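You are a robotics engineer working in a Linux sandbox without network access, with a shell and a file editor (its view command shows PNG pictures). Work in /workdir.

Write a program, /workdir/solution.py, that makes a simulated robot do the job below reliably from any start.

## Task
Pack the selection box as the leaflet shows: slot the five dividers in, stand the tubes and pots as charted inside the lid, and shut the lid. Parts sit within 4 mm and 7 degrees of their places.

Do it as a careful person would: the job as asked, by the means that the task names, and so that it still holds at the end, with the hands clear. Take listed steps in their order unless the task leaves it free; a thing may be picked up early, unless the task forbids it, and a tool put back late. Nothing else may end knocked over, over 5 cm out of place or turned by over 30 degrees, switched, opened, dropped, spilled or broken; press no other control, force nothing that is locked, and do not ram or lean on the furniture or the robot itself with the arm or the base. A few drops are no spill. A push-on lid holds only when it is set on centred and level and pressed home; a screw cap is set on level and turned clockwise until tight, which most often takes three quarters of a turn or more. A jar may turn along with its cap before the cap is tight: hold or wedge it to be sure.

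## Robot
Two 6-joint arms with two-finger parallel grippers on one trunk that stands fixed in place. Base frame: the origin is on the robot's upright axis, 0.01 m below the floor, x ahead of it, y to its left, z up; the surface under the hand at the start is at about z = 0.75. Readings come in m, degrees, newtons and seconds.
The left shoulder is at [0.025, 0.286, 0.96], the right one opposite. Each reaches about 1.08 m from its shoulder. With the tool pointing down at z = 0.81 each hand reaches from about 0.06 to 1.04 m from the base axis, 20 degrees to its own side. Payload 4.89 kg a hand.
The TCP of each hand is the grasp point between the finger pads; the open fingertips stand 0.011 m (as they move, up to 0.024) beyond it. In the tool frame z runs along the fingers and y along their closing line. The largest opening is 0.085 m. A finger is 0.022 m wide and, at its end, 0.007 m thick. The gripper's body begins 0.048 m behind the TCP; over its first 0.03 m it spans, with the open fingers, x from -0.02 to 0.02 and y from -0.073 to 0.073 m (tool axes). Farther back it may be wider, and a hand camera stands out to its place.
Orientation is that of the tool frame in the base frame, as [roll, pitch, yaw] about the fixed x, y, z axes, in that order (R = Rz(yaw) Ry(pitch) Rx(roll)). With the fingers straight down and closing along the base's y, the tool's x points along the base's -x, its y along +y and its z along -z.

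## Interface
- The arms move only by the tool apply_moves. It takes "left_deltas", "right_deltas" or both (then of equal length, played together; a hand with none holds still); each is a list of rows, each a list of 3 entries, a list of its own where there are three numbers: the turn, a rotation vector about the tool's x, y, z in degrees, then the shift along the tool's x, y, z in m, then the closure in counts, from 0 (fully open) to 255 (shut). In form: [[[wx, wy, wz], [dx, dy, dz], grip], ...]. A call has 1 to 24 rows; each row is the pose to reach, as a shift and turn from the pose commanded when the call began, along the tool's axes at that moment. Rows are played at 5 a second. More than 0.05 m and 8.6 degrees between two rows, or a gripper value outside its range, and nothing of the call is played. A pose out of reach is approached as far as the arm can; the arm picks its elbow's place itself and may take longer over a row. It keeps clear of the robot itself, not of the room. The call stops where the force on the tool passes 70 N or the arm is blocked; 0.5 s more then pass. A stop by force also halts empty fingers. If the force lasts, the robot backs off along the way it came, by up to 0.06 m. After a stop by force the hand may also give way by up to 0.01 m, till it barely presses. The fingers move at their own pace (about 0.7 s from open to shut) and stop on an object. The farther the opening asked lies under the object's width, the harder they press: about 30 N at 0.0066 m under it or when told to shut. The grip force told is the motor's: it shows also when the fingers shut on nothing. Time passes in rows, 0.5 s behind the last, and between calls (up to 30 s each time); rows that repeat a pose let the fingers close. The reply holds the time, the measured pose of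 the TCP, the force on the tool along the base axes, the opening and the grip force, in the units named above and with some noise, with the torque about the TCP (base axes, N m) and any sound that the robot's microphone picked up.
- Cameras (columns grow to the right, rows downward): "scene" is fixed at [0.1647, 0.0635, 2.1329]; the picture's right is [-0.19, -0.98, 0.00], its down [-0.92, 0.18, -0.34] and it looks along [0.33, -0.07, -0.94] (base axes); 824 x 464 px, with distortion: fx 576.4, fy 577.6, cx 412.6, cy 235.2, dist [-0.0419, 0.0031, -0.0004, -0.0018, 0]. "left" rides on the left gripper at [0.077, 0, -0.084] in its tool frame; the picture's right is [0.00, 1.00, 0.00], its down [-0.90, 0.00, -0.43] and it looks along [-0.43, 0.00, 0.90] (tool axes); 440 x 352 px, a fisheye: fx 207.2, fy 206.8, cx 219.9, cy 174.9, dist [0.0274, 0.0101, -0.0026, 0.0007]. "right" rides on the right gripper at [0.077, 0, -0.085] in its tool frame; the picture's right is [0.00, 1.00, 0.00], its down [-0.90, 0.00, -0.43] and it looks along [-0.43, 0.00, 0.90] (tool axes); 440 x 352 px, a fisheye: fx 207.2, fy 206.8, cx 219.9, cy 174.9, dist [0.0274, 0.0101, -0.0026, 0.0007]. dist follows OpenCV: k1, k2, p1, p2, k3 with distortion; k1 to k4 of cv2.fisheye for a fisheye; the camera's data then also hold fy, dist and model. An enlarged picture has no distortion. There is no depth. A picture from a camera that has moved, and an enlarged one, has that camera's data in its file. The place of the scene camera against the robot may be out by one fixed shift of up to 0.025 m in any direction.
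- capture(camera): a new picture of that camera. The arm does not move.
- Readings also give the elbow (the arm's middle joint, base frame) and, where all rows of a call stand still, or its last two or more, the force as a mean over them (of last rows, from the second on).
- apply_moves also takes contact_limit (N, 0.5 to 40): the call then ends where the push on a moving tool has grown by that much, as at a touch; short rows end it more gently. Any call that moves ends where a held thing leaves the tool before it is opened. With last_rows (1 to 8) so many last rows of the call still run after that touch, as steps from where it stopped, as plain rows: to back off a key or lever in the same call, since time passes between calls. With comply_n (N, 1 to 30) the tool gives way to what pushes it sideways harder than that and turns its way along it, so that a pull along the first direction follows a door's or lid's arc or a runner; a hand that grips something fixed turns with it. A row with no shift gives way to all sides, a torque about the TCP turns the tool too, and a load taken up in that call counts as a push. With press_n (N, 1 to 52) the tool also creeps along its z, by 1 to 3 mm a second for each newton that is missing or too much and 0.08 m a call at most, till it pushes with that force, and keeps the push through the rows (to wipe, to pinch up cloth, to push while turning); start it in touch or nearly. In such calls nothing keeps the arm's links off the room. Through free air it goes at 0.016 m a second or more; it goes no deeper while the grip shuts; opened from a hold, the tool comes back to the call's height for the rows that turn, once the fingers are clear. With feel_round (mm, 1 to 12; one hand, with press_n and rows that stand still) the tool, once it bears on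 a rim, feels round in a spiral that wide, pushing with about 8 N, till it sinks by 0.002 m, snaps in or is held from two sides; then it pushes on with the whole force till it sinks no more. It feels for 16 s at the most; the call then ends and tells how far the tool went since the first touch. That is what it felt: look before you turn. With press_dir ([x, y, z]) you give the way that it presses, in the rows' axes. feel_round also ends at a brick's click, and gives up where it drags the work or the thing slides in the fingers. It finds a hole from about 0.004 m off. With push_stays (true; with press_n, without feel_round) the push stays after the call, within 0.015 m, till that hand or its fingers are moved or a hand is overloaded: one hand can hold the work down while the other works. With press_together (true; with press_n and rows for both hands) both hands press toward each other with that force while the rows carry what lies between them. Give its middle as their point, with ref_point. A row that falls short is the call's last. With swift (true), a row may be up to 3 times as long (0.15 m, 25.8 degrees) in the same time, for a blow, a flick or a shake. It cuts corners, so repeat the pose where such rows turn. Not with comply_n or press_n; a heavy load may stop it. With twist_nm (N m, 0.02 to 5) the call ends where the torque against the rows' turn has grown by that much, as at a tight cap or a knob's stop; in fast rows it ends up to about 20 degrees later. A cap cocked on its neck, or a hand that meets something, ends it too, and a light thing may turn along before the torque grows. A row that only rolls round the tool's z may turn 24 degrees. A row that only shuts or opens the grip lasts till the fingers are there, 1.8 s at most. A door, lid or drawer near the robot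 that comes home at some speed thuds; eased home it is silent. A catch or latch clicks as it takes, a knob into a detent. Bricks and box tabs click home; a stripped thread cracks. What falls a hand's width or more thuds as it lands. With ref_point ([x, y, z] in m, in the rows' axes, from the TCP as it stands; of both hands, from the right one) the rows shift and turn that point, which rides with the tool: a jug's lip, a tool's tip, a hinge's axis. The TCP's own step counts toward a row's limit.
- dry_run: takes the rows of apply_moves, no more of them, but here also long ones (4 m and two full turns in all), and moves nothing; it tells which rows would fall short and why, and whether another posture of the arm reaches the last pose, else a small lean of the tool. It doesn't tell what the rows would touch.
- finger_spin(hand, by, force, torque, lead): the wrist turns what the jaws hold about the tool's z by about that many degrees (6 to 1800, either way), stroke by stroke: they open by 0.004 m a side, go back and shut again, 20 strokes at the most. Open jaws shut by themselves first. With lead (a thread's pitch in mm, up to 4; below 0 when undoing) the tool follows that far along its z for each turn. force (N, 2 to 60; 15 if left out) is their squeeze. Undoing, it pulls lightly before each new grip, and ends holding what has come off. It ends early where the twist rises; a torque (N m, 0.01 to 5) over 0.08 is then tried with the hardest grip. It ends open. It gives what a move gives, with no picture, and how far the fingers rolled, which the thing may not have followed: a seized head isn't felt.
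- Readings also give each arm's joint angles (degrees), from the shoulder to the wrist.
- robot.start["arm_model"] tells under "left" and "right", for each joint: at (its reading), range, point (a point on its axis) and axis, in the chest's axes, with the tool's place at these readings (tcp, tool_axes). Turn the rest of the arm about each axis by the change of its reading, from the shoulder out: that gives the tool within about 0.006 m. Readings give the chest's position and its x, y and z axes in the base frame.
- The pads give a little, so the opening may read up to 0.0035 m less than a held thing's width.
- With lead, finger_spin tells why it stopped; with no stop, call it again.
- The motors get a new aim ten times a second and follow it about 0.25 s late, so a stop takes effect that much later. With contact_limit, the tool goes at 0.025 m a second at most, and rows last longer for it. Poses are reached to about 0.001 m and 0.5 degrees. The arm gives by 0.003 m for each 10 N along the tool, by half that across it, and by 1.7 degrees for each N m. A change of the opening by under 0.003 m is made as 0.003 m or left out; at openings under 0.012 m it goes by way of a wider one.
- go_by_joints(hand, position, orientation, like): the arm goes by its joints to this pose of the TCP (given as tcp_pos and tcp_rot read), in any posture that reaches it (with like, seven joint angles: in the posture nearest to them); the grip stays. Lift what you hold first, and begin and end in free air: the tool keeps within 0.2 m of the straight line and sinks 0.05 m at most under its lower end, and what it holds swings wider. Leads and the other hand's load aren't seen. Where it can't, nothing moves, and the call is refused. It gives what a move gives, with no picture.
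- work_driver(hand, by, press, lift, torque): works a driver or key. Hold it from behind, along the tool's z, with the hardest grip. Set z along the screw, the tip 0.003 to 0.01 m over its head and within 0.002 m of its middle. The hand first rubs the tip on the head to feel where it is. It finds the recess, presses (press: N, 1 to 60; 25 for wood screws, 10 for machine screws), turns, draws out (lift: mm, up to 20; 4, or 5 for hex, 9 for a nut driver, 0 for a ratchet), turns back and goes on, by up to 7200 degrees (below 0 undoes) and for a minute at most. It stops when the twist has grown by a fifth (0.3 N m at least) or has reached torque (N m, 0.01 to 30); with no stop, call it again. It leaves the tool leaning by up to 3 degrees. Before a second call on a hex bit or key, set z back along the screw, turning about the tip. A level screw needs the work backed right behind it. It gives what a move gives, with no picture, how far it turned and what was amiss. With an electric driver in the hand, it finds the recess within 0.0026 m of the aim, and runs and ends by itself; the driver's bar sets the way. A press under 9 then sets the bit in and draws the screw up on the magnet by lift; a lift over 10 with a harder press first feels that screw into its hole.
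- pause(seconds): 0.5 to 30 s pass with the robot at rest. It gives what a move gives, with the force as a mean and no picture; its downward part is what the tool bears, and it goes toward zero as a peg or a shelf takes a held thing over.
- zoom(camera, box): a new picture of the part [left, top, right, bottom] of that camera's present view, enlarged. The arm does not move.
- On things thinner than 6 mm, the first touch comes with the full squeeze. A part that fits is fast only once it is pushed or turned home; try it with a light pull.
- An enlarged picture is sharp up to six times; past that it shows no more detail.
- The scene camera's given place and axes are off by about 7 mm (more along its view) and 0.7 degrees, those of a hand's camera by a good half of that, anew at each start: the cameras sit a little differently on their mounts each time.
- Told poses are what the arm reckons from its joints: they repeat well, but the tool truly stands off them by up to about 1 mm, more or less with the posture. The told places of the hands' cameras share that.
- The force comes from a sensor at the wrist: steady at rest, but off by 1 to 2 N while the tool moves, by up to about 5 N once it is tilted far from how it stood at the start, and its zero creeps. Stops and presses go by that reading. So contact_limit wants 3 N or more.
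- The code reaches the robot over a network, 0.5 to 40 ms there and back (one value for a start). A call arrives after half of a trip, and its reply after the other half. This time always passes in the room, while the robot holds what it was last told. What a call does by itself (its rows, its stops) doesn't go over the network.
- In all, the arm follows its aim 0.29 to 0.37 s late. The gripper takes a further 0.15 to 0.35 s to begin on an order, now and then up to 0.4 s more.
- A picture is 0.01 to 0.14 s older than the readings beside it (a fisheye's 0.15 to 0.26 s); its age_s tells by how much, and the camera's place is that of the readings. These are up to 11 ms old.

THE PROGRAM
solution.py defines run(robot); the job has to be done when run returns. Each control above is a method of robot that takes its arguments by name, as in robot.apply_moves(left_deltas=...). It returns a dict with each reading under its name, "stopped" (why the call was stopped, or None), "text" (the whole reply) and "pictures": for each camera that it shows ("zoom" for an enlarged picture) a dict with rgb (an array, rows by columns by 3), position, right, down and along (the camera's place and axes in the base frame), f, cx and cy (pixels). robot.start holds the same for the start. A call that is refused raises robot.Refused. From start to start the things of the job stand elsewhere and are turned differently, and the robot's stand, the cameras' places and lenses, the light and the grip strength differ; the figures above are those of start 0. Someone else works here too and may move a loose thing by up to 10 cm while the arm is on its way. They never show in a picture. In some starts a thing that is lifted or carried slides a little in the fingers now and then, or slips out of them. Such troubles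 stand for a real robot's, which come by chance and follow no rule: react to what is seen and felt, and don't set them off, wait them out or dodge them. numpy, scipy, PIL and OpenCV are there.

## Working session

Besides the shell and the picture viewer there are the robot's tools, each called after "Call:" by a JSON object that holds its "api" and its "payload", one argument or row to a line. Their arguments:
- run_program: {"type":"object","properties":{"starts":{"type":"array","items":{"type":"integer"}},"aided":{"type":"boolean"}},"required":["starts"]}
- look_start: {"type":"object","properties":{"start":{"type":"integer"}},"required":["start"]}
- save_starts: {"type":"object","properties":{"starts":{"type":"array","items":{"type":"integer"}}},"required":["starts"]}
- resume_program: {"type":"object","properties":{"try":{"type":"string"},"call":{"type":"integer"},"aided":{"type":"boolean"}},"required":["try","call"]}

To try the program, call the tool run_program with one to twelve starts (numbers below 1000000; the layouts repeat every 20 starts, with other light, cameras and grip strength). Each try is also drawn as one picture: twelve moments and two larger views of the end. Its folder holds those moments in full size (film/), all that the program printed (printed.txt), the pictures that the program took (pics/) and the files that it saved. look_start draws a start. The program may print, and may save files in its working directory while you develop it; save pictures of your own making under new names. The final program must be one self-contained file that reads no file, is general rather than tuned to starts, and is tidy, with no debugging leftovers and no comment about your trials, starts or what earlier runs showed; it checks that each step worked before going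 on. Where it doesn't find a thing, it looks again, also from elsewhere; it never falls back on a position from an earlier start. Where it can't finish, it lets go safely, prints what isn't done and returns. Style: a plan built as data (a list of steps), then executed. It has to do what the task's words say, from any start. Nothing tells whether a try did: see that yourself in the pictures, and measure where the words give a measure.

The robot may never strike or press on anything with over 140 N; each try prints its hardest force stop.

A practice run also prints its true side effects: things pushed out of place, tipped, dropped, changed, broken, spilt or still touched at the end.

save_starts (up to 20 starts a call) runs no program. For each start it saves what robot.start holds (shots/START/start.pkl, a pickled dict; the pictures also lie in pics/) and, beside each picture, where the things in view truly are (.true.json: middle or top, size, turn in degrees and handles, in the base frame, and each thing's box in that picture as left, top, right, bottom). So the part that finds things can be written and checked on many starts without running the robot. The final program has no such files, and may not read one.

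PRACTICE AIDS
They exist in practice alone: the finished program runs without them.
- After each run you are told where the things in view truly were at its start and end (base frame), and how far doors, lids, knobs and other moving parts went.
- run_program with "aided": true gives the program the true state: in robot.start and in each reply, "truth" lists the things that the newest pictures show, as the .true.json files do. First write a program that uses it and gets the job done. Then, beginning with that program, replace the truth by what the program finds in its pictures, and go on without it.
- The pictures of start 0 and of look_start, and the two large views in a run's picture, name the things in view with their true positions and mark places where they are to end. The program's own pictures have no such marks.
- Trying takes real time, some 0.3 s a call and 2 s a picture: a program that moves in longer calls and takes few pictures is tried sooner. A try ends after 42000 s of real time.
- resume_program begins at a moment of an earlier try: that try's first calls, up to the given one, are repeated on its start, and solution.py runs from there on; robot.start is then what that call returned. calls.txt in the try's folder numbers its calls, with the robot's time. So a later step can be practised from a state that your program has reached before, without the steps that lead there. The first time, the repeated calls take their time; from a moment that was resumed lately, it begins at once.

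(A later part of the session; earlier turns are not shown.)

```bash
cd /workdir && cat src/70_pack.py
```

```text
# ---------------------------------------------------------------- choosing grips

# Ways up from a part: how far the hand first goes aside, how far its rise then slants, and
# whether it backs away from the lid as it rises.
STRAIGHT = ((0, 0, False),)
UPRIGHT = STRAIGHT + ((0, 0, True),)
SLANTING = UPRIGHT + ((0, 20, False), (0, -20, False))
FROM_UNDER_THE_LID = tuple((aside, 0, False) for aside in (-0.07, -0.045, -0.025, 0.025, 0.045, 0.07))
BOX_GIVE = 0.04     # how far the light box may be eased aside by its lid where there is no other way


@dataclass
class Stand:
    """How a hand comes down on a part, or on the part's place."""
    tool: np.ndarray       # the tool's pose in the frame of the part or place
    aside: np.ndarray      # from there to where the hand begins to rise
    lift: np.ndarray       # from there to where it hovers
    cost: float
    opening: float = 0.0
    heading: float = 0.0

    def low(self, pose):
        return pose @ self.tool

    def knee(self, pose):
        return shift(*self.aside) @ self.low(pose)

    def high(self, pose):
        return shift(*self.lift) @ self.knee(pose)


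class Planner(Survey):
    """Chooses the arm, the grip and the way for each carry."""

    def lean(self, pose):
        """How far the way up from a pose goes aside for each metre: the open lid overhangs its back."""
        x, y, _ = apply(inverse(self.box), pose[:3, 3])
        return 0.45 * self.box[:3, 1] * (abs(x) < BOX_X + 0.08 and BOX_Y < y < 0.2)

    def stands(self, arm, part, pose, grasp, openings, ways=STRAIGHT):
        """The clear ways to have the hand, with this grasp, on the part if it were at the pose."""
        options, lean = [], self.lean(pose)
        outward = self.box[:3, 1] * (1 if lean.any() else -1)
        for yaw, (aside, slant, backs) in itertools.product(part.yaws, ways):
            tool = turn("z", yaw) @ grasp.tool
            _, closing, along = (pose @ tool)[:3, :3].T
            across = unit(np.cross(closing, UP))
            rise = np.cross(across, closing)
            off_the_lid = aside * across @ outward >= 0.7 * abs(aside) and (lean.any() or not backs)
            if slope(-along) < 66 and rise[2] > 0.55 and off_the_lid:
                knee = aside * across + (0.1 * abs(aside) + 0.012 * backs) * rise
                lift = 0.05 * (rise + math.tan(math.radians(slant)) * across + backs * lean)
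                cost = (abs(slant) + slope(-along)) / 30 + 3 * abs(closing[2]) + 30 * norm(knee)
                options.append(Stand(tool, knee, lift, cost))
        if not options:
            return []
        paths = np.array([[shift(*grasp.graze * unit(o.lift) + a * o.aside + b * o.lift) @ o.low(pose)
                           for a, b in ((0, 0), (1, 0), (1, 0.33), (1, 0.67), (1, 1))] for o in options])
        spans, headings, _ = arm.posture(paths.reshape(-1, 4, 4))
        spans, headings = spans.reshape(-1, 5).max(1), headings[::5]
        reached = np.flatnonzero(np.isfinite(spans))
        if not len(reached):
            return []
        paths, found = paths[reached], []
        beyond = [shift(*rise * (UP + lean)) @ paths[:, -1:] for rise in (0.04, 0.08)]
        onward = np.concatenate([paths, *beyond], 1)
        load = moved_balls(inverse(grasp.tool), part.balls)
        fixed, tall = self.solids(part, "lid"), self.solids(part, "lid", "table", "box", "holder", *self.dividers)
        lid, first = [self.lid_solid(self.lid_angle)], int(ways is FROM_UNDER_THE_LID)
        brush = np.maximum(0.005 - self.link_gaps(arm, paths[:, 0], lid), 0)
        rest_clear = ((least_gaps(paths, load, tall).min(1) > -0.003)
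                      & (least_gaps(onward[:, first:], load, lid).min(1) > 0.002) & (brush < BOX_GIVE))
        for rank, opening in enumerate(openings):
            hand = arm.body(opening)
            to_lid = least_gaps(onward, hand, lid)
            push = np.maximum(0.004 - to_lid[:, 0], 0)
            if first and lean.any():
                to_lid[:, 0] = np.where(push < BOX_GIVE, 0.05, 0)
            least = self.clearance(arm, paths.reshape(-1, 4, 4), hand, fixed).reshape(-1, 5).min(1)
            room = np.minimum(least_gaps(paths, hand, tall).min(1), to_lid.min(1) - 0.002)
            clear = (np.minimum(least, room) > 0.0015) & rest_clear
            costs = (rank + 0.02 / np.clip(room, 0.001, 0.025) + 500 * (push + brush)
                     + 100 * np.maximum(spans[reached] - 0.8, 0))
            found += [replace(options[k], cost=options[k].cost + cost, opening=opening, heading=headings[k])
                      for k, cost in zip(reached[clear], costs[clear])]
        return found

    def ways_down(self, arm, part, grasp, poses):
        """The (stand, pose) pairs with which a part so held can be set down at one of the poses."""
        return [(stand, pose) for pose in poses for stand in self.stands(arm, part, pose, grasp, [grasp.release])]

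    def best_way_down(self, arm, poses):
        heading = arm.posture([arm.aim])[1][0]
        return min(self.ways_down(arm, arm.load, arm.grasp, poses), default=None,
                   key=lambda way: carry_cost(heading, way[0]))

    def free_spots(self, part, near):
        """Some bare spots between the things on the bench, within reach of both arms if may be."""
        border = cv2.convexHull(np.float32(self.landmarks[:, :2]))
        spots = np.array([spot for spot in bench_grid(self.table, 0.02).reshape(-1, 3)
                          if cv2.pointPolygonTest(border, spot[:2].tolist(), False) >= 0])
        room = np.min([solid.gap(spots + z * UP) for solid in self.solids("table", part) for z in (0.01, 0.1)], 0)
        reach = np.max([norm((spots - arm.shoulder)[:, :2]) for arm in self.arms], 0)
        costs = 2 * norm((spots - near)[:, :2]) + 10 * np.maximum(reach - 0.85, 0) - 40 * np.minimum(room, 0.1)
        for _ in range(3):
            best = spots[costs.argmin()]
            costs[norm(spots - best) < 0.07] = np.inf
            yield best

    def rests(self, part, near):
        """Lists of poses at which the part may be left on the bench, the better kind first."""
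        spots, solids = list(self.free_spots(part, near)), self.solids("table", part)
        for attitudes in part.attitudes():
            poses = np.array([shift(*spot) @ attitude for spot in spots for attitude in attitudes])
            yield poses[least_gaps(poses, part.balls, solids) > 0.015]

    def final_grasps(self, arm, part):
        """The grasps with which the arm can put the part in its place, at the cost of doing so."""
        found = []
        for grasp in part.grasps():
            costs = [stand.cost for stand, _ in self.ways_down(arm, part, grasp, [self.box @ part.place])]
            found += [replace(grasp, tool=turn("z", yaw) @ grasp.tool, cost=grasp.cost + min(costs))
                      for yaw in part.yaws if costs]
        return sorted(found, key=lambda grasp: grasp.cost)

    def second_grasps(self, giver, grasp, finals):
        """Those of the grasps 'finals' that the other hand can take beside the giver's."""
        first = [Cluster(moved_balls(grasp.tool @ shift(z=-back), giver.body(grasp.release))) for back in (0, 0.02)]
        for final in finals:
            way = [final.tool @ shift(z=-back) for back in (0, 0.02, 0.05)]
            if (least_gaps(way, self.other(giver).body(final.openings[0]), first).min() > 0.007
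                    and grasp.tool[:3, 2] @ final.tool[:3, 2] < 0.6):
                yield final

    def meeting(self, giver, final):
        """The best pose in the air for the giver's part to be taken over at, or None."""
        taker, tools = self.other(giver), (giver.grasp.tool, final.tool)
        apart = unit(tools[0][:3, 2] - tools[1][:3, 2])
        third = unit(np.cross(apart, tools[0][:3, 2] + tools[1][:3, 2] + 0.01 * tools[0][:3, 1]))
        level = frame(np.array([giver.side * third, -giver.side * apart, np.cross(apart, third)]))
        choices = list(itertools.product(self.free_spots(giver.load, np.array([0.55, 0, 0])), (0.08, 0.12, 0.17, 0.24),
                                         (0, 25, -25, 50, -50), (0, -25, 25, -50), (0, 20, -20)))
        poses = np.array([shift(*spot + z * UP) @ turn("z", yaw) @ turn("y", pitch) @ turn("x", roll) @ level
                          for spot, z, yaw, pitch, roll in choices])
        costs = np.array([15 * z + (abs(yaw) + abs(pitch) + abs(roll)) / 50 for _, z, yaw, pitch, roll in choices])
        links = []
        for arm, tool, body in zip((giver, taker), tools, (giver.body(), taker.body(0.03))):
            for back in (0.06, 0):
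                at = poses @ tool @ shift(z=-back)
                spans, _, centres = arm.posture(at)
                costs[(self.clearance(arm, at, body, self.solids()) < 0.025) | (spans > 0.8)] = np.inf
            links.append(centres)
        costs[norm(links[0][:, :, None] - links[1][:, None]).min((1, 2)) < 0.16] = np.inf
        return poses[costs.argmin()] if np.isfinite(costs.min()) else None

    def best_pick(self, part, grasps, ways, onward):
        """The best (arm, grasp, stand) to take the part with, given what it costs to go on."""
        best = (np.inf, None)
        for grasp, arm in itertools.product(grasps, self.arms):
            base, coming = grasp.cost + distance(arm.aim, part.pose), grasp.before_shutting()
            tilt = min(slope(-(part.pose @ turn("z", yaw) @ coming.tool)[:3, 2]) for yaw in part.yaws)
            if base + 1.6 + tilt / 30 < best[0]:
                picks = self.stands(arm, part, part.pose, coming, grasp.openings, ways)
                if picks and base + 0.8 + min(pick.cost for pick in picks) < best[0]:
                    for pick, cost in zip(picks, onward(arm, grasp, picks)):
                        if base + pick.cost + cost < best[0]:
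                            best = (base + pick.cost + cost, (arm, grasp, pick))
        return best[1]

    def plan_pick(self, part):
        """A pick by which the part can go straight in, else to the other hand, else to a bare spot; or None."""
        def down_at(poses):
            def costs(arm, grasp, picks):
                puts = [stand for stand, _ in self.ways_down(arm, part, grasp, poses)]
                return [min((carry_cost(pick.heading, put) for put in puts), default=np.inf) for pick in picks]
            return costs

        def handed_over(finals):
            def costs(arm, grasp, picks):
                final = next(self.second_grasps(arm, grasp, finals[arm]), None)
                return [final.cost + abs(pick.heading) / 200 if final else np.inf for pick in picks]
            return costs

        def schemes(ways):
            """The grasps to choose from and what it costs to go on with them, the simplest first."""
            grasps = part.grasps() + part.odd_grasps()
            if slope(part.pose[:3, 2]) < 25:
                yield part.grasps(), down_at([self.box @ part.place])
            if isinstance(part, Divider):
                yield grasps, handed_over({arm: self.final_grasps(self.other(arm), part) for arm in self.arms})
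            for rests in self.rests(part, part.pose[:3, 3]):
                yield grasps, down_at(rests)

        for ways in (SLANTING if isinstance(part, Sweet) else UPRIGHT, FROM_UNDER_THE_LID):
            for grasps, onward in schemes(ways):
                plan = self.best_pick(part, grasps, ways, onward)
                if plan:
                    return plan
        return None

    def plan_push(self, part):
        """The (arm, pose of its shut fingers beside the part, shift) that pushes the part toward most room."""
        points, others = apply(part.pose, part.balls[:, :3]), self.solids(part, "table")
        middle = points.mean(0)
        heights = np.unique(np.maximum((middle[2] - 0.004, points[:, 2].max() - 0.006), self.table + 0.001))

        def crowding(axes):
            moved = points + np.array([[0.02 * axes[:3, 0]], [0.04 * axes[:3, 0]]])
            return np.exp(-np.min([solid.gap(moved) for solid in others], 0) / 0.01).mean()

        for axes in sorted((turn("z", yaw_of(part.pose) + yaw) for yaw in range(0, 360, 30)), key=crowding):
            back = ((points - middle) @ axes[:3, 0]).min() - 0.02
            behind = shift(*middle[:2]) @ axes @ shift(back)
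            for tilt, z, aside, heading, arm in itertools.product((0, 25, -25, 45), heights, (0, 0.005, -0.005),
                                                                  (90, -90, 0, 180), self.arms):
                low, way = behind @ shift(y=aside) @ turn("z", heading) @ pinch(0, z, tilt, 0.0), 0.05 * axes[:3, 0]
                path = [shift(*k * way + rise * UP) @ low for k in (0, 0.5, 1) for rise in (0, 0.05)]
                if self.clearance(arm, path, arm.body(0.0), others).min() > 0.002:
                    return arm, low, way
        raise Trouble(f"no hand can get at the {part.name}")


def carry_cost(heading, put):
    return put.cost + abs(put.heading - heading) / 60 + abs(put.heading) / 300


# ---------------------------------------------------------------- packing

class Packer(Planner):
    """Carries the parts to their places and shuts the lid."""

    def approach(self, arm, part, stand):
        """Brings the hand over a loose part; returns whether it and its neighbours are as thought."""
        before = {other: other.pose for other in self.parts}
        outline = apply(part.pose, part.balls[:, :3])
        eye = (stand.high(part.pose) @ arm.camera)[:3, 3]
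        hidden = self.lid_solid(self.lid_angle).hides(eye, outline).mean() > 0.15 or norm(stand.aside) > 0
        arm.opening = stand.opening
        if hidden or slope(unit(eye - part.pose[:3, 3])) > 60:
            view = self.look_at(surround(outline, 0.01), (0.2, 0.28, 0.36), self.screens(part), [arm])[1]
        else:
            self.go(arm, stand.high(part.pose))
            view = arm.picture(surround(outline, 0.05 if isinstance(part, Sweet) else 0.02))
        if part not in self.scan(view) and not self.refit(view, part) and not part.fallen:
            middle = outline.mean(0)
            part.lose(part.pose)
            if (norm(self.silhouette(view, part).patches(middle[2], 1.5e-4) - middle) < 0.03).any():
                self.locate(part, middle)
            return False
        for other, pose in before.items():
            if other.pose is not None and (pose is None or distance(pose, other.pose) > 0.006):
                return False
        self.come_near(arm, stand.high(part.pose))
        return True

    def push(self, part):
        """Pushes a fallen part that no hand can grip a little way with the fingertips."""
        arm, low, way = self.plan_push(part)
        dbg('PUSH', part.name, arm.name, way)
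        arm.opening = 0.0
        self.go(arm, shift(z=0.05) @ low)
        arm.settle()
        if arm.feel(low, 4, 0.002):
            arm.move(shift(z=0.001) @ arm.aim, stride=0.003)
        arm.feel(shift(*way) @ arm.aim, 4)
        arm.move(shift(z=0.05) @ arm.aim, stride=0.015)
< truncated lines 269-336 >
...iver.grasp, self.final_grasps(taker, part))
        meetings = ((final, self.meeting(giver, final)) for final in itertools.islice(finals, 6))
        final, pose = next((one for one in meetings if one[1] is not None), (None, None))
        if final is None:
            return False
        dbg('HANDOVER', giver.name, pose[:3, 3], final.tool[:3, 3])
        self.go(giver, pose @ giver.grasp.tool)
        taker.opening = final.openings[0]
        way = self.way_to(taker, pose @ final.tool @ shift(z=-0.06))
        if not way:
            return False
        taker.move(*way)
        view = taker.picture(surround(apply(pose, part.balls[:, :3]), 0.025))
        view.screen = np.vstack([view.screen, moved_balls(giver.pose, giver.body(giver.width))])
        self.check_hold(giver, [view])
        grip = giver.load_pose @ final.tool
        if taker.feel(grip, 5, 0.005) or not taker.seize(part, final):
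            taker.grip(final.openings[0])
            taker.move(grip @ shift(z=-0.06), stride=0.015)
            raise Trouble(f"the {part.name} could not be handed over")
        giver.let_go()
        giver.move(giver.aim @ shift(z=-0.06), stride=0.015)
        return True

    def lower(self, arm, low, limits=(6,)):
        """Lowers the load till it bears, harder while it is far up; returns how far over 'low' it is."""
        if not arm.feel(shift(z=0.04) @ low, 6):
            arm.settle()
        for limit in limits:
            arm.feel(shift(z=-0.003) @ low, limit)
            dbg('seat', (arm.pose[:3, 3] - low[:3, 3]) * 1e3, arm.width)
            if arm.pose[2, 3] - low[2, 3] < 0.017:
                break
        return arm.pose[2, 3] - low[2, 3]

    def leave(self, arm, stand, pose):
        part = arm.load
        arm.let_go()
        part.pose = pose
        if part.fallen:     # it may topple or roll
            part.lose(pose)
        arm.move(shift(*stand.lift) @ arm.aim, stride=0.015)

    def put_aside(self, arm):
        """Sets the load down on a bare spot of the bench."""
        ways = (self.best_way_down(arm, rests) for rests in self.rests(arm.load, arm.load_pose[:3, 3]))
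        stand, pose = next(filter(None, ways), (None, None))
        if stand is None:
            raise Trouble(f"there is no room to set the {arm.load.name} down")
        dbg('ASIDE', arm.load.name, pose[:3, 3], slope(pose[:3, 2]), slope(-stand.low(pose)[:3, 2]))
        self.go(arm, stand.high(pose))
        pose = stand.low(pose) @ inverse(arm.grasp.tool)
        self.check_hold(arm)
        if self.lower(arm, pose @ arm.grasp.tool) > 0.012:
            arm.move(shift(z=0.05) @ arm.aim, stride=0.015)
            self.scan(self.look_at(surround([pose[:3, 3]], 0.06), (0.3, 0.38))[1])
            raise Trouble("something stands on the spot that seemed bare")
        self.leave(arm, stand, pose)

    def put_in(self, arm, stand):
        """Lowers the load into its place in the box and lets go of it."""
        part = arm.load
        self.go(arm, stand.high(self.box @ part.place))
        place = stand.low(part.place) @ inverse(arm.grasp.tool)
        self.track_box(arm.picture(apply(self.box, BOX_SHAPE.corners)))
        self.come_near(arm, stand.high(self.box @ part.place))
        self.check_hold(arm)
        divider = isinstance(part, Divider)
        for offset in (0, 0.002, -0.002) if divider else (0,):
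            low = self.box @ place @ shift(offset) @ arm.grasp.tool
            if self.lower(arm, low, (6, 10, 14) if divider else (6,)) < (0.02 if divider else 0.009):
                break
            arm.move(shift(z=0.05) @ low, stride=0.015)
        else:
            self.find_box()
            raise Trouble(f"the {part.name} does not go down into its place")
        self.leave(arm, stand, self.box @ part.place)
        self.verify([part], arm.picture(apply(self.box, BOX_SHAPE.corners)), 0.004 if divider else 0.0027)
        if divider and part.packed:
            self.come_near(arm, stand.high(self.box @ part.place))
            home = self.press_home(arm, part)
            view = arm.picture(apply(self.box, BOX_SHAPE.corners))
            self.track_box(view)
            if not (home and self.in_slot(view, part)):
                part.lose(part.pose)
        dbg('PLACED', part.name, true_off(part, self.box @ part.place), part.packed)

    def press_home(self, arm, divider):
        """Presses lightly on a divider's middle; returns whether its top is as low as it should be.

        One finger of the open hand does it: shut pads may catch the card's edge between them.
        """
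        start = arm.aim
        _, closing, along = start[:3, :3].T
        aside = math.copysign(arm.width / 2 + 0.0035, -closing @ self.box[:3, 1])
        top = apply(self.box @ divider.place, (0, 0, divider.height + 0.011 * norm(along[:2])))
        low = frame(start[:3, :3], top) @ shift(0, aside, -fingertip(arm.width))
        lid = [self.lid_solid(self.lid_angle)]
        if self.clearance(arm, [low, shift(z=0.025) @ low], arm.body(), lid).min() < 0.002:
            low = shift(z=low[2, 3] - start[2, 3]) @ start @ shift(y=aside)
        arm.move(shift(z=0.025) @ low, stride=0.015)
        arm.feel(shift(z=-0.002) @ low, 8)
        height = arm.pose[2, 3] - low[2, 3]
        dbg('pressed', height * 1e3, arm.width)
        arm.move(shift(z=0.025) @ low, start, stride=0.015)
        return height < 0.003

    def in_slot(self, view, divider):
        """Whether the divider's pale top edge shows where it belongs, as far as the view can tell."""
        place = self.box @ divider.place
        top = lattice(np.linspace(0.004 - divider.half, divider.half - 0.004, 40), [0], [divider.height])
        top = top[view.sees(apply(place, top), self.screens("box", *self.dividers))]
        lines = [apply(place @ shift(y=y), top) for y in np.linspace(-0.002, 0.002, 5)]
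        dbg('in_slot', len(top), len(top) and is_pale(view.colours(lines)).mean(1).max())
        return len(top) < 5 or is_pale(view.colours(lines)).mean(1).max() > 0.5

    def verify(self, parts, view, tolerance):
        """Decides from a view of the box which of the parts are in their places."""
        for part in parts:
            part.pose, part.packed = self.box @ part.place, True
        self.track_box(view)
        for part in parts:
            if self.refit(view, part, 0.005):
                part.packed = distance(part.pose, self.box @ part.place) < tolerance
            else:
                part.lose(part.pose)

    def pack(self, part):
        """Brings the part to its place, by way of the other hand or the bench where it has to."""
        for _ in range(6):
            if part.packed:
                return
            arm = self.holding(part) or self.take(part)
            way = self.best_way_down(arm, [self.box @ part.place])
            if way:
                self.put_in(arm, way[0])
            elif not (isinstance(part, Divider) and self.hand_over(arm)):
                self.put_aside(arm)
        if not part.packed:
            raise Trouble(f"the {part.name} does not come to stand in its place")

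    def slot_divider(self, half, place):
        """Puts a divider of that half length in the place: the one in hand or in the way, else one that stands."""
        if not any(one.packed and one.place is place for one in self.dividers):
            loose = [one for one in self.dividers if one.half == half and not one.packed]
            for one in loose:
                if one.pose is None:
                    self.find([one], one.last_seen, 0.06)
            divider = min(loose, key=lambda one: (not self.holding(one),
                                                  not self.over_box((one.pose @ one.middle)[:3, 3]), one.fallen))
            divider.place = place
            self.pack(divider)

    def fill_cell(self, row, column):
        sweet = self.sweets[self.chart[row, column]]
        sweet.place = shift(column * PITCH, row * PITCH / 2, BOX_FLOOR)
        self.pack(sweet)

    def inspect(self):
        """Looks over the packed box and puts right any part that is out of its place."""
        for part in self.parts:
            self.pack(part)
        _, view = self.look_at(self.box_points(), (0.26, 0.32), self.screens("box", *self.parts))
        self.verify(self.sweets.values(), view, 0.0027)
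        dbg('INSPECT', [None if s.pose is None else round(distance(s.pose, self.box @ s.place) * 1e3, 1) for s in self.sweets.values()])
        for divider in [one for one in self.dividers if not self.in_slot(view, one)]:
            divider.lose(divider.pose)
            self.pack(divider)
        for sweet in self.sweets.values():
            if not sweet.packed:
                cap = apply(self.box @ sweet.place, circle(sweet.radius, sweet.height))
                arm, _ = self.look_at(cap, (0.22, 0.28))
                self.verify([sweet], arm.picture(apply(self.box, BOX_SHAPE.corners)), 0.003)
                self.pack(sweet)

    def lid_way(self, arm, x, hand):
        """Poses of the shut fingers, turned like the hand, that follow the lid's back as it shuts."""
        body, way = arm.body(0.0), []
        for opened in np.linspace(self.lid_angle + 12, 0, 13):
            tips = apply(self.lid(opened), lattice([x], [-0.076], LID_DEPTH + np.arange(0, 0.05, 0.001)))
            poses = np.array([frame(hand[:3, :3], tip) for tip in tips]) @ shift(z=-fingertip(0.0))
            free = self.clearance(arm, poses, body, [self.lid_solid(opened)]) > -0.0005
            if not free.any():
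                return None
            way.append(poses[free.argmax()])
        way = [shift(z=0.05) @ way[0]] + way + [shift(z=0.06) @ way[-1]]
        room = self.clearance(arm, way, body, self.solids("lid", "box", *self.parts)).min()
        spans, headings, _ = arm.posture(way)
        return way if room > 0.012 and spans.max() < MAX_SPAN - 0.004 and np.ptp(headings) < 90 else None

    def shut_lid(self):
        """Pushes the lid over from behind and presses it till its catch holds it."""
        def awkwardness(choice):
            arm, x, heading, tilt = choice
            return (abs(tilt) / 10 + 20 * abs(x) + (heading % 180 != 90) + distance(arm.aim, self.box)
                    + abs(wrap(yaw_of(self.box) + heading)) / 300)
        if any(part.pose is None or self.holding(part) or distance(part.pose, self.box @ part.place) > 0.008
               for part in self.parts):
            raise Trouble("not everything is in the box")
        choices = list(itertools.product(self.arms, (0, -0.05, 0.05), range(0, 360, 45), (0, 15, -15, 30, -30, 40)))
        for force in (8, 20, 40):
            self.look_for_box(self.box)
            ways = ((arm, self.lid_way(arm, x, self.box @ pointing(heading, tilt)))
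                    for arm, x, heading, tilt in sorted(choices, key=awkwardness))
            arm, way = next((one for one in ways if one[1]), (None, None))
            if arm is None:
                raise Trouble("no hand can get behind the lid")
            rows = [row for a, b in zip(way, way[1:-1]) for row in arm.leg(a, b, 0.01)]
            arm.opening = 0.0
            self.go(arm, way[0])
            arm.settle()
            arm.play(rows + [shift(z=-0.0005 * force) @ rows[-1]], contact_limit=force)
            dbg('lid end', (arm.pose[:3, 3] - rows[-1][:3, 3]) * 1e3)
            arm.move(shift(z=0.06) @ arm.aim)
            if self.lid_is_shut():
                self.lid_angle = 0.0
                return
        raise Trouble("the lid does not stay shut")

    def lid_is_shut(self):
        """Whether the lid's walls are seen to sit on the box at the front."""
        wall = lattice(np.linspace(-0.11, 0.11, 23), [-BOX_Y], [BOX_TOP + 0.004])
        ends = lattice((-BOX_X, BOX_X), np.linspace(-0.04, -0.01, 10), [BOX_TOP + 0.004])
        points, shut = apply(self.box, np.vstack([wall, ends])), [self.lid_solid(0.0)]
        _, view = self.look_at(points, (0.26, 0.32), shut, slant=45)
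        seen = points[view.sees(points, shut)]
        dbg('lid shut?', len(seen), len(seen) and is_mint(view.colours(seen + 0.006 * UP)).mean())
        return len(seen) > 0 and is_mint(view.colours(seen + 0.006 * UP)).mean() > 0.6

    def unload(self):
        for arm in self.arms:
            if arm.load:
                self.put_aside(arm)

    def clear_hands(self):
        """Parks both arms; a load that found no better spot is first set down where it is."""
        for arm in self.arms:
            if arm.load:
                start = arm.aim
                arm.feel(shift(z=self.table - start[2, 3]) @ start, 4, 0.005)
                arm.let_go()
                arm.move(start, stride=0.015)
        for arm in self.arms:
            self.park(arm)


# ---------------------------------------------------------------- the plan

@dataclass
class Step:
    name: str
    action: Callable
    arguments: tuple = ()
    attempts: int = 4
    vital: bool = True      # whether the later steps depend on it


def make_plan(packer):
    plan = [Step("find the leaflet", packer.find_leaflet),
            Step("find the box", packer.find_box),
            Step("calibrate the right camera", packer.calibrate, (packer.arms[1],)),
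            Step("calibrate the left camera", packer.calibrate, (packer.arms[0],)),
            Step("find the dividers", packer.find_holder),
            Step("read the chart in the lid", packer.read_chart),
            Step("find the tubes and pots", packer.find_sweets),
            Step("slot in the long divider", packer.slot_divider, (LONG_HALF, shift(z=BOX_FLOOR)))]
    plan += [Step(f"slot in short divider {k + 1}", packer.slot_divider,
                  (SHORT_HALF, shift((k - 1.5) * PITCH, 0, BOX_FLOOR) @ turn("z", 90))) for k in range(4)]
    plan += [Step(f"fill cell {column + 3} of the {name} row", packer.fill_cell, (row, column))
             for row, name in ((1, "back"), (-1, "front")) for column in range(-2, 3)]
    return plan + [Step("check the packing", packer.inspect, attempts=2, vital=False),
                   Step("shut the lid", packer.shut_lid, attempts=2)]


def attempt(step, refusal):
    """Carries a step out, again if it goes wrong; returns whether it worked."""
    for _ in range(step.attempts):
        try:
            step.action(*step.arguments)
            return True
        except (Trouble, refusal) as trouble:
            print(f"{step.name}: {trouble}")
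            dbg('FAIL', step.name, trouble)
    return False


def run(robot):
    packer = Packer(robot)
    plan, undone = make_plan(packer), []
    for step in plan:
        if any(failed.vital for failed in undone) or not attempt(step, robot.Refused):
            undone.append(step)
    for step in (Step("set down what is held", packer.unload), Step("clear the hands", packer.clear_hands)):
        attempt(step, robot.Refused)
    print("Not done: " + "; ".join(step.name for step in undone) if undone else "The box is packed and shut.")
```

```bash
cd /workdir && sed -n 262,342p src/70_pack.py
```

```text
        arm.opening = 0.0
        self.go(arm, shift(z=0.05) @ low)
        arm.settle()
        if arm.feel(low, 4, 0.002):
            arm.move(shift(z=0.001) @ arm.aim, stride=0.003)
        arm.feel(shift(*way) @ arm.aim, 4)
        arm.move(shift(z=0.05) @ arm.aim, stride=0.015)
        part.lose(shift(*way) @ part.pose)
        self.find_box()

    def take(self, part):
        """Finds the part, picks it up and returns the arm that holds it."""
        for _ in range(4):
            if part.pose is None:
                self.find([part], part.last_seen, 0.06)
            if self.lean(part.pose).any():
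                self.find_box()
            plan = self.plan_pick(part)
            if plan is None:
                self.push(part)
                continue
            arm, grasp, stand = plan
            dbg('PLAN', part.name, arm.name, stand.cost, 'tilt', slope(-stand.low(part.pose)[:3, 2]), 'w', grasp.width, grasp.tool[0, 3], stand.heading, stand.opening, stand.aside)
            if self.approach(arm, part, stand):
                break
            dbg('MOVED', part.name)
        else:
            raise Trouble(f"the {part.name} could not be got hold of")
        low, knee, high = stand.low(part.pose), stand.knee(part.pose), stand.high(part.pose)
        way = (knee, low) if norm(stand.aside) else (low,)
        touched = any(arm.feel(goal, 5 if grasp.graze else 8, 0.002 if grasp.graze else 0.005) for goal in way)
        short = distance(arm.pose, low)
        if touched and short < grasp.graze + 0.003:
            arm.move(shift(*0.002 * unit(stand.lift)) @ arm.pose, stride=0.003)     # shutting fingers reach farther
        held = short < grasp.graze + 0.003 and arm.seize(part, grasp)
        dbg('gripped', touched, short, arm.width, arm.reading[arm.name + '_finger_force'])
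        if held:
            self.correct_hold(arm, low @ inverse(grasp.tool))
        else:
            arm.grip(stand.opening)
            part.lose(part.pose)
        arm.move(*way[:-1], high, stride=0.015)
        if norm(stand.aside[:2]) > 0.02:
            self.find_box()
        if not held:
            raise Trouble(f"the fingers missed the {part.name}")
        return arm

    def correct_hold(self, arm, pose):
        """Takes it that the held part is at the pose, as far as it can be between the pads."""
        pads = arm.pose @ shift(z=0.015)
        change = inverse(pads) @ pose @ inverse(arm.load_pose) @ pads
        pitch = math.degrees(math.atan2(change[0, 2], change[2, 2]))
        slide = pads @ shift(change[0, 3], 0, change[2, 3]) @ turn("y", pitch) @ inverse(pads)
        arm.grasp.tool = inverse(slide @ arm.load_pose) @ arm.pose

    def check_hold(self, arm, other_views=()):
        """Sees how the part sits in the fingers, for it may have slid."""
        part = arm.load
        view = arm.picture(surround(apply(arm.load_pose, part.balls[:, :3]), 0.015), of_load=True)
        edge_on = arm.grasp.width < 2 * CARD and not other_views
        freedom = (0.003, 0.0005, 0.0005, 0.3, 0, 0.3) if edge_on else (0.002, 0.0005, 0.004, 0.3, 4, 0.3)
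        fits = [fit_outline([view, *other_views], part.shapes, shift(z=-slid) @ arm.load_pose, freedom, 0.005,
                            about=arm.pose @ shift(z=0.015)) for slid in ((0,) if edge_on else (0, 0.004))]
        fit = max(fits, key=lambda one: one.count)
        dbg('in_hand', part.name, apply(inverse(arm.load_pose), fit.pose[:3, 3]) * 1e3, angle(arm.load_pose, fit.pose), fit.share, fit.count, 'was', true_off(part, arm.load_pose), 'TRUE', true_off(part, fit.pose))
        if fit.share > 0.5 and edge_on:     # just as seen: the camera errs alike on it and on the box
            arm.grasp.tool = inverse(fit.pose) @ arm.pose
        elif fit.share > 0.4:
            self.correct_hold(arm, fit.pose)

    def hand_over(self, giver):
        """Passes a divider to the other hand, held ready to go in; returns whether that can be done."""
        part, taker = giver.load, self.other(giver)
        finals = self.second_grasps(giver, giver.grasp, self.final_grasps(taker, part))
        meetings = ((final, self.meeting(giver, final)) for final in itertools.islice(finals, 6))
        final, pose = next((one for one in meetings if one[1] is not None), (None, None))
        if final is None:
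            return False
        dbg('HANDOVER', giver.name, pose[:3, 3], final.tool[:3, 3])
        self.go(giver, pose @ giver.grasp.tool)
```

View /workdir/runs/033_start210/film.png

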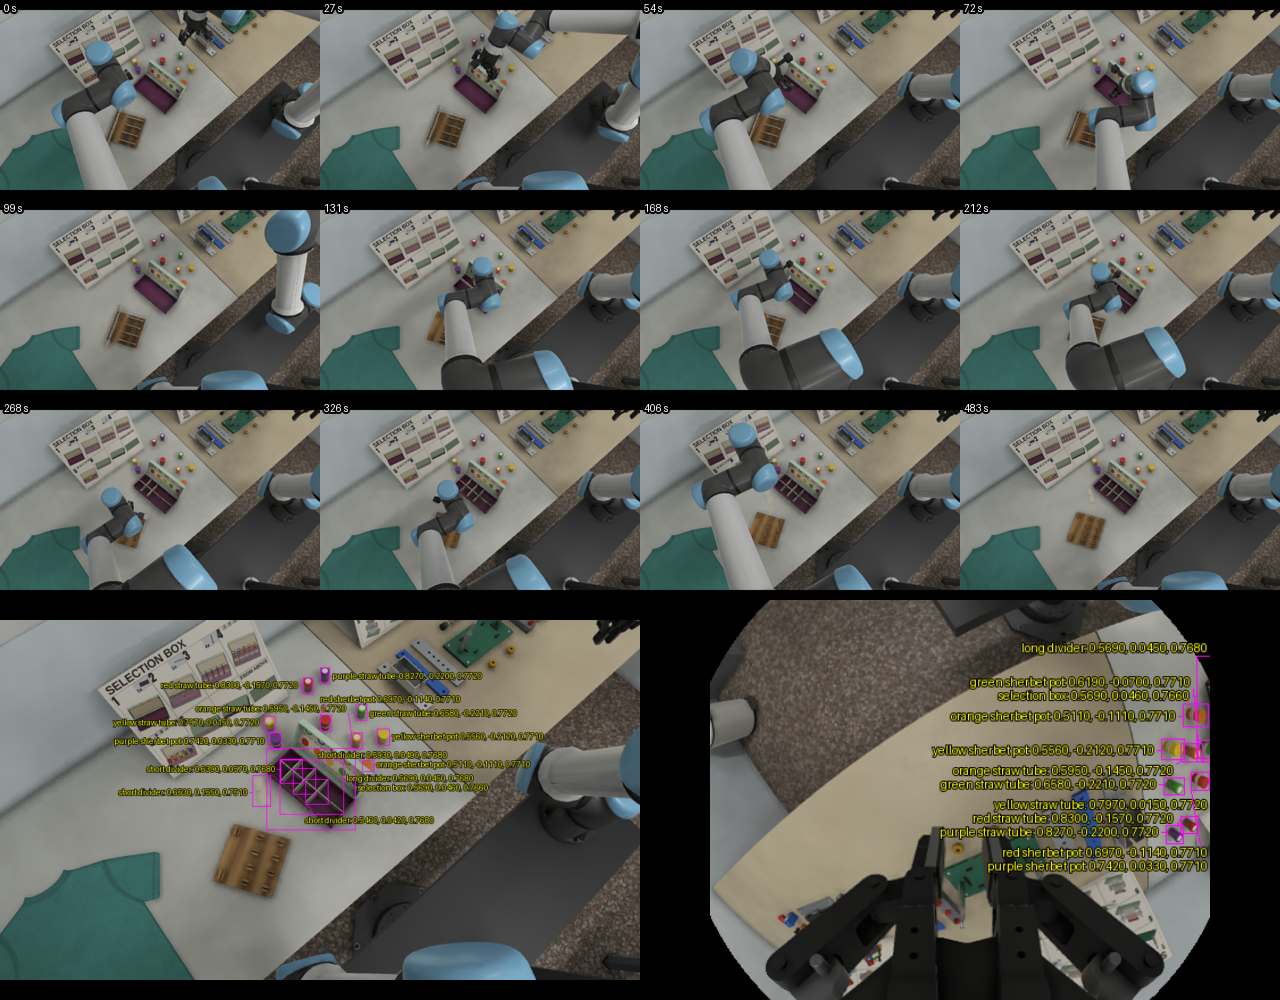

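```bash
cd /workdir && cat src/40_parts.py; cat build.sh; cat dev/ev.py; cat dev/sheet.py; cat dev/mkresume.py
```

```text
# ---------------------------------------------------------------- parts

@dataclass
class Grasp:
    tool: np.ndarray        # the tool's pose in the part's frame
    width: float
    openings: tuple         # to come down with, the roomiest first
    release: float
    cost: float = 0.0
    squeeze: float = 0.008
    graze: float = 0.0      # how early the fingertips may meet what the part lies on
    askew: float = 0.0      # how far the part leans between the fingers till they shut and right it

    def before_shutting(self):
        pivot = shift(z=fingertip(self.width) - 0.0065)
        return replace(self, tool=self.tool @ pivot @ turn("x", self.askew) @ inverse(pivot))


def pinch(x, z, tilt, width):
    """The tool's pose in a part's frame with the fingertips' lowest corner at height z."""
    drop = 0.0075 * abs(math.sin(math.radians(tilt))) + 0.0035 * (1 - math.cos(math.radians(tilt)))
    return shift(x, 0, z + drop) @ pointing(0, tilt) @ shift(z=-fingertip(width))


class Part:
    """Something to be packed. Its pose is None as long as it is not known."""
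    pose, last_seen, place, packed, height = None, None, None, False, 0.0

    def lose(self, pose):
        self.pose, self.last_seen, self.packed = None, pose[:3, 3].copy(), False

    @property
    def fallen(self):
        return self.pose is not None and slope(self.pose[:3, 2]) > 10

    @property
    def middle(self):
        return shift(z=self.height / 2)


class Divider(Part):
    height, yaws, colour_test = DIVIDER_HEIGHT, (0, 180), staticmethod(is_card)

    def __init__(self, name, half):
        self.name, self.half = name, half
        faces = (-CARD / 2, CARD / 2)
        corners = np.vstack([lattice((-half, half), faces, (0.004, self.height)),
                             lattice((0.002 - half, half - 0.002), faces, [0])])
        self.shapes = [Shape(corners, (is_pale, is_card))]
        along = np.linspace(0.002 - half, half - 0.002, 15 + int(100 * half))
        self.balls = balls(lattice(along, [0], (0.002, self.height - 0.002)), 0.0015)
        step = 2 * half / len(along)
        self.skin = np.array(
            [(x, y, z, 0, np.sign(y) * step * 0.007, 0) for x in along for y in faces
             for z in (0.0015, 0.009, 0.019, 0.0265)]
            + [(x, 0, z, 0, 0, way * step * CARD) for x in along for z, way in ((0, -1), (self.height, 1))])
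        if half == LONG_HALF:
            self.notches = lattice(PITCH * np.arange(-1.5, 2), [0], np.arange(0.018, 0.027, 0.001))
        else:
            self.notches = lattice([0], [0], np.arange(0.002, 0.011, 0.001))

    def solid(self):
        return Solid(self.pose, (-self.half, -CARD / 2, 0), (self.half, CARD / 2, self.height))

    def flipped(self, pose):
        return pose @ self.middle @ turn("x", 180) @ inverse(self.middle)

    def grasps(self):
        """By its faces from above, beside the notches, best with one end under the camera."""
        offsets = (0, -0.045) if self.half == LONG_HALF else (-0.021, 0.021)
        return [Grasp(pinch(x, 0.013, tilt, CARD), CARD, (0.022,), 0.013, 30 * abs(self.half + x - 0.07))
                for x in offsets for tilt in (0, 7, -7, 14, -14, 22, -22, 30, -30)]

    def odd_grasps(self):
        """By its faces from any side, or lightly by its long edges: for one that has fallen."""
        end = self.half - 0.015
        offsets = np.linspace(-end, end, 7 if self.half == LONG_HALF else 5)
        faces = [pinch(x, 0.015, tilt, CARD) for x in offsets for tilt in (0, 30, -30, 55, -55)]
        faces += [self.middle @ turn("y", 90) @ pinch(0, end, tilt, CARD) for tilt in (0, 20, -20)]
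        grasps = [Grasp(tool, CARD, (0.022, 0.013), 0.022) for tool in faces]
        grasps += [Grasp(pinch(x, 0.015, tilt, CARD), CARD, (0.022,), 0.022, abs(lean) / 10, askew=lean)
                   for x in offsets for tilt in (0, 20, -20) for lean in (20, -20, 42, -42)]
        for roll, x, tilt in itertools.product((0, 20, -20), offsets, (0, 20, -20, 40, -40)):
            width, depth = abs(turn("z", roll)[:2, :2]) @ (self.height, CARD)
            tool = self.middle @ turn("x", 90 + roll) @ pinch(x, -0.0027 - depth / 2, tilt, width)
            grasps.append(Grasp(tool, width, (0.042, 0.035), 0.038, 0.5 + abs(roll) / 10, 0.0045, 0.0055))
        return [replace(grasp, tool=flip @ grasp.tool)
                for grasp in grasps for flip in (np.eye(4), self.flipped(turn("z", 180)))]

    def attitudes(self):
        """The ways to leave it on the bench, the better kind first: flat, or about to fall flat."""
        flat = [shift(z=CARD / 2) @ turn("x", 90) @ inverse(self.middle)]
        leaning = [shift(z=0.0125) @ turn("x", roll) @ inverse(self.middle) for roll in (35, 145)]
        return [[turn("z", yaw) @ pose for yaw in range(0, 360, 45) for pose in flat + leaning]]

    def confirm(self, views, pose, screens):
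        """Its pose as its edges and notches show it, near the one given; or None."""
        fit = max((fit_outline(views, self.shapes, guess, (0.002,) * 3 + (4,) * 3, 0.003, screens, guess @ self.middle)
                   for guess in (pose, self.flipped(pose))), key=lambda one: self.notched(views, one.pose))
        dbg('confirm', fit.share, fit.count)
        return fit.pose if fit.share > 0.4 else None

    def notched(self, views, pose):
        """How clearly the views show notches where the pose has them."""
        def contrast(view, x):
            left, middle, right = (view.colours(apply(pose @ shift(x + aside), self.notches))[0]
                                   for aside in (-0.007, 0, 0.007))
            return np.minimum(norm(middle - left), norm(middle - right)).mean()
        return sum(max(contrast(view, x) for x in np.linspace(-0.0024, 0.0024, 7))
                   * abs(unit(view.eye - pose[:3, 3]) @ pose[:3, 1]) for view in views)


class Sweet(Part):
    """A tube or a pot; its frame's origin is in the middle of its foot."""
    yaws = range(0, 360, 15)

    def __init__(self, kind, colour):
        self.name, self.kind, self.colour_test = f"{colour} {kind}", kind, IS_COLOUR[colour]
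        self.radius, self.height = r, h = (0.0145, 0.044) if kind == "tube" else (0.0163, 0.0426)
        cap = [circle(r, h - 0.0075), circle(r - 0.0002, h - 0.0005), circle(r - 0.0007, h)]
        tests = (self.colour_test,)
        if kind == "tube":
            body = Solid(np.eye(4), (-r, -r, 0), (r, r, h + 0.0007))
            self.shapes = [Shape(np.vstack(cap + [circle(0.0125, 0.004)]), tests, (0, 0.035)),
                           Shape(circle(0.009, h), (is_pale,), screen=body)]
            bands = [(0.0125, z, 0.0078, 0) for z in (0.007, 0.015, 0.023, 0.031)] + [(0.012, h, 0, 0.0055)]
        else:
            self.shapes = [Shape(np.vstack(cap + [circle(0.0135, 0)]), tests, (0.0015, 0.034))]
            bands = [(0.0133 + 0.07 * z, z, 0.006, 0) for z in (0.002, 0.0095, 0.028, 0.033)]
            bands += [(0.0125, h, 0, 0.008), (0.004, h, 0, 0.008), (0.01, 0, 0, -0.009)]
        bands += [(r, h - 0.006, 0.004, 0), (r, h - 0.0015, 0.004, 0)]
        self.skin = np.vstack([np.c_[circle(radius, z, 16), circle(wall, top, 16) * radius * math.pi / 8]
                               for radius, z, wall, top in bands])
        self.balls = np.vstack([balls(circle(r - 0.003, z, 8), 0.003) for z in (0.003, h / 2, h - 0.003)])

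    def solid(self):
        r = self.radius
        return Solid(self.pose, (-r, -r, 0), (r, r, self.height), r)

    def grasp(self, tool, width, cost=0.0):
        return Grasp(tool, width, (width + 0.026, width + 0.012, width + 0.006), width + 0.006, cost)

    def grasps(self):
        """By its cap, so that in the box the fingers stay over the dividers."""
        width = 2 * self.radius
        return [self.grasp(pinch(0.003 * np.sign(tilt), DIVIDER_HEIGHT + 0.003, tilt, width), width)
                for tilt in (0, 8, -8, 16, -16, 24, -24)]

    def odd_grasps(self):
        """Aslant by its cap or its body, or by its ends: for one that lies, or stands far off."""
        def across(z, tilt, width, turned=0):
            axes = shift(z=z) @ turn("x", turned) @ pointing(0, tilt)
            return axes @ shift(z=0.004 - fingertip(width)), width
        by_cap = itertools.product((24, 32, 39, 46, 53, 60, 75, 90), (1, -1))
        by_foot = itertools.product((0.003, 0.016), (100, 120, 135, 150), (1, -1))
        return ([self.grasp(*across(0.033, side * tilt, 2 * self.radius)) for tilt, side in by_cap]
                + [self.grasp(*across(z, side * tilt, self.radius + 0.0135), 1) for z, tilt, side in by_foot]
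                + [self.grasp(*across(self.height / 2, 0, self.height, turned), 1) for turned in (90, -90)])

    def attitudes(self):
        """The ways to leave it on the bench, the better kind first: standing, or lying."""
        lying = shift(z=self.radius) @ turn("y", 90) @ inverse(self.middle)
        return [[np.eye(4)], [turn("z", yaw) @ lying for yaw in range(0, 360, 90)]]

    def confirm(self, views, pose, screens):
        """The pose if the cap's edge shows there; or None."""
        fit = fit_outline(views, self.shapes[:1], pose, (0.001,) * 3 + (0,) * 3, 0.002, screens)
        dbg('confirm', fit.share, fit.count)
        return pose if fit.share > 0.25 else None


def cap_candidates(view, height):
    """Places at which the view shows something like a cap: (kind, colour, point)."""
    step = 0.0015
    coarse = bench_grid(height, 0.02).reshape(-1, 3)
    shown = coarse[view.frames(coarse)]
    if len(shown) < 2:
        return
    low, high = shown.min(0) - 0.03, shown.max(0) + 0.03
    grid = bench_grid(height, step, (low[0], high[0]), (low[1], high[1]))
    colours = view.colours(grid)
    radii = norm(bench_grid(0, 1, (-17, 18), (-17, 18))) * step

    def fill(mask, inner, outer):
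        ring = (radii >= inner) & (radii <= outer)
        return cv2.filter2D(mask.astype(np.float32), -1, ring / ring.sum())

    pale = fill(is_pale(colours), 0, 0.006)
    for colour, test in IS_COLOUR.items():
        mask = test(colours)
        spill = fill(mask, 0.019, 0.025)
        for kind, score, least in (("pot", fill(mask, 0, 0.0145), 0.88),
                                   ("tube", np.minimum(fill(mask, 0.0102, 0.0135), pale), 0.65)):
            count, labels = cv2.connectedComponents(((score > least) & (spill < 0.5)).astype(np.uint8))
            for label in range(1, count):
                blob = labels == label
                yield kind, colour, grid[blob][(score - spill)[blob].argmax()]
#!/bin/bash
cd /workdir
if [ "$1" = final ]; then cat src/*.py | grep -v '^ *dbg(' > solution.py
else cat src/*.py $1 dev/rec.py > solution.py; fi
cat src/*.py > dev/sol.py; echo '
def true_off(*a): return None
def dbg(*a):
    with np.printoptions(precision=4, suppress=True, linewidth=200): print(*[("%.4g" % x) if isinstance(x, float) else x for x in a])' >> dev/sol.py
python3 -m py_compile solution.py
import sys,pickle,re,numpy as np
for d in sys.argv[1:]:
    L=pickle.load(open(d+'/rec.pkl','rb')); log=open(d+'/log.txt').read().split('\n'); ev=[]; last={}
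    for i,(n,k,r) in enumerate(L):
        for t in r.get('truth') or []:
            if t['name'] in('selection box','divider holder') and 'centre' in t:
                c=np.array(t['centre'])
                if t['name'] in last and np.linalg.norm(c-last[t['name']])>.0025: ev.append((i,'%s shifted %s in %s'%(t['name'],((c-last[t['name']])*1e3).round(),n+(' limit' if 'contact_limit' in k else ''))))
                last[t['name']]=c
    for l in log:
        m=re.match(r'\[(\d+)\] (.*)',l)
        if not m: continue
        i,l=int(m[1]),m[2]; v=[np.fromstring(x,sep=' ') for x in re.findall(r'\[([-\d. e]+)\]',l)]
        hit=re.match('FAIL|DRAG|MOVED|BOX|LOCATE|HANDOVER|ASIDE|DROP|cpu|Trace',l)
        if l.startswith('PLACED'): hit='False' in l or (v and abs(v[0]).max()>2.2)
        if l.startswith('seat'): hit=abs(v[0][2])>4
        if l.startswith('pressed'): hit=abs(float(l.split()[1]))>1.5
        if l.startswith('in_hand'): hit=abs(v[0]).max()>2.5 or abs(v[-1]).max()>2.2
        if l.startswith('gripped True'): hit=True
        if l.startswith('INSPECT'): hit='None' in l or max(eval(l[8:]))>2.2
        if hit: ev.append((i,l[:150]))
    print('==',d)
    for i,l in sorted(ev,key=lambda e:e[0]): print(' ',i,l)
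import sys,cv2,numpy as np,glob
d=sys.argv[1]; ims=[]; W=int(sys.argv[2])
for n in sys.argv[3:]:
    f=glob.glob(f'runs/{d}/pics/{int(n):03d}_*.png')[0]; im=cv2.imread(f); s=W/max(im.shape[:2]); im=cv2.resize(im,None,fx=s,fy=s,interpolation=cv2.INTER_AREA)
    c=np.zeros((W,W,3),np.uint8); c[:im.shape[0],:im.shape[1]]=im[:W,:W]; cv2.putText(c,n,(4,18),0,.6,(0,255,255),2); ims.append(c)
k=1280//W
while len(ims)%k: ims.append(ims[0]*0)
cv2.imwrite('/tmp/m.png',np.vstack([np.hstack(ims[i:i+k]) for i in range(0,len(ims),k)]))
# usage: mkresume.py RUN:CALL ... -> dev/e6.py, which restores the packer's state for whichever moment is resumed
import sys,pickle,base64,numpy as np
out=[]
for a in sys.argv[1:]:
    d,c=a.split(':'); c=int(c); d='runs/'+d; S=pickle.load(open(d+'/snap.pkl','rb')); L=pickle.load(open(d+'/rec.pkl','rb'))
    ks=[k for k in S if k<=c]; g=dict(S[ks[-1]]); g.pop('screen')
    g['cams']={S[k]['arm']:(S[k]['gains'],S[k]['mount']) for k in S}
    full=[S[k] for k in ks if all(p is not None for p in S[k]['poses'])][0]; g['landmarks']=np.array([p[:3,3] for p in full['poses']]+[full['box'][:3,3]])
    import glob; loc=sorted((int(f.split('locate')[1][:-4]),f) for f in glob.glob(d+'/locate*.pkl')); loc=[f for n,f in loc if n<=c]
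    g['near']=pickle.load(open(loc[-1],'rb'))['near'] if loc else g['box'][:3,3]
    j=c
    while 'left_tcp_pos' not in L[j][2]: j-=1
    g['key']=np.r_[L[j][2]['left_tcp_pos'],L[j][2]['right_tcp_pos']]; out.append(g)
open('dev/e6.py','w').write('''

import pickle as _pk, base64 as _b64
_STATES = _pk.loads(_b64.b64decode(%r))
_mp = make_plan
def make_plan(p):
    plan = _mp(p)[7:]
    g = min(_STATES, key=lambda g: norm(g['key'] - np.r_[p.arms[0].pose[:3, 3], p.arms[1].pose[:3, 3]]))
    p.box, p.holder, p.leaflet, p.table, p.landmarks = g['box'], g['holder'], g['leaflet'], g['table'], g['landmarks']
    for a in p.arms:
        a.gains, a.mount = g['cams'][a.name]; a.opening = min(a.width, FULL_OPEN)
    for x, a, b, c in zip(p.parts, g['poses'], g['packed'], g['places']):
        x.pose, x.packed, x.place = a, b, c
        if a is None: x.last_seen = g['near']
        elif c is not None and distance(a, p.box @ c) < 0.002: x.packed = True
        for s in plan[:5]:
            if c is not None and np.allclose(s.arguments[1], c): x.place = s.arguments[1]
    for i in range(5):
        p.chart[1, i - 2] = ('tube', 'green purple red orange yellow'.split()[i]); p.chart[-1, i - 2] = ('pot', list(IS_COLOUR)[i])
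    return plan
_r0 = run
def run(robot):
    st = dict(robot.pause(seconds=0.5)); st['pictures'] = {c: robot.capture(camera=c)['pictures'][c] for c in ('left', 'right')}
    robot.start = st
    _r0(robot)
print = lambda *a, _p=print: _p(a[0][:150] if 'Not done' in a[0] else a[0])
''' % base64.b64encode(pickle.dumps(out)).decode())
```

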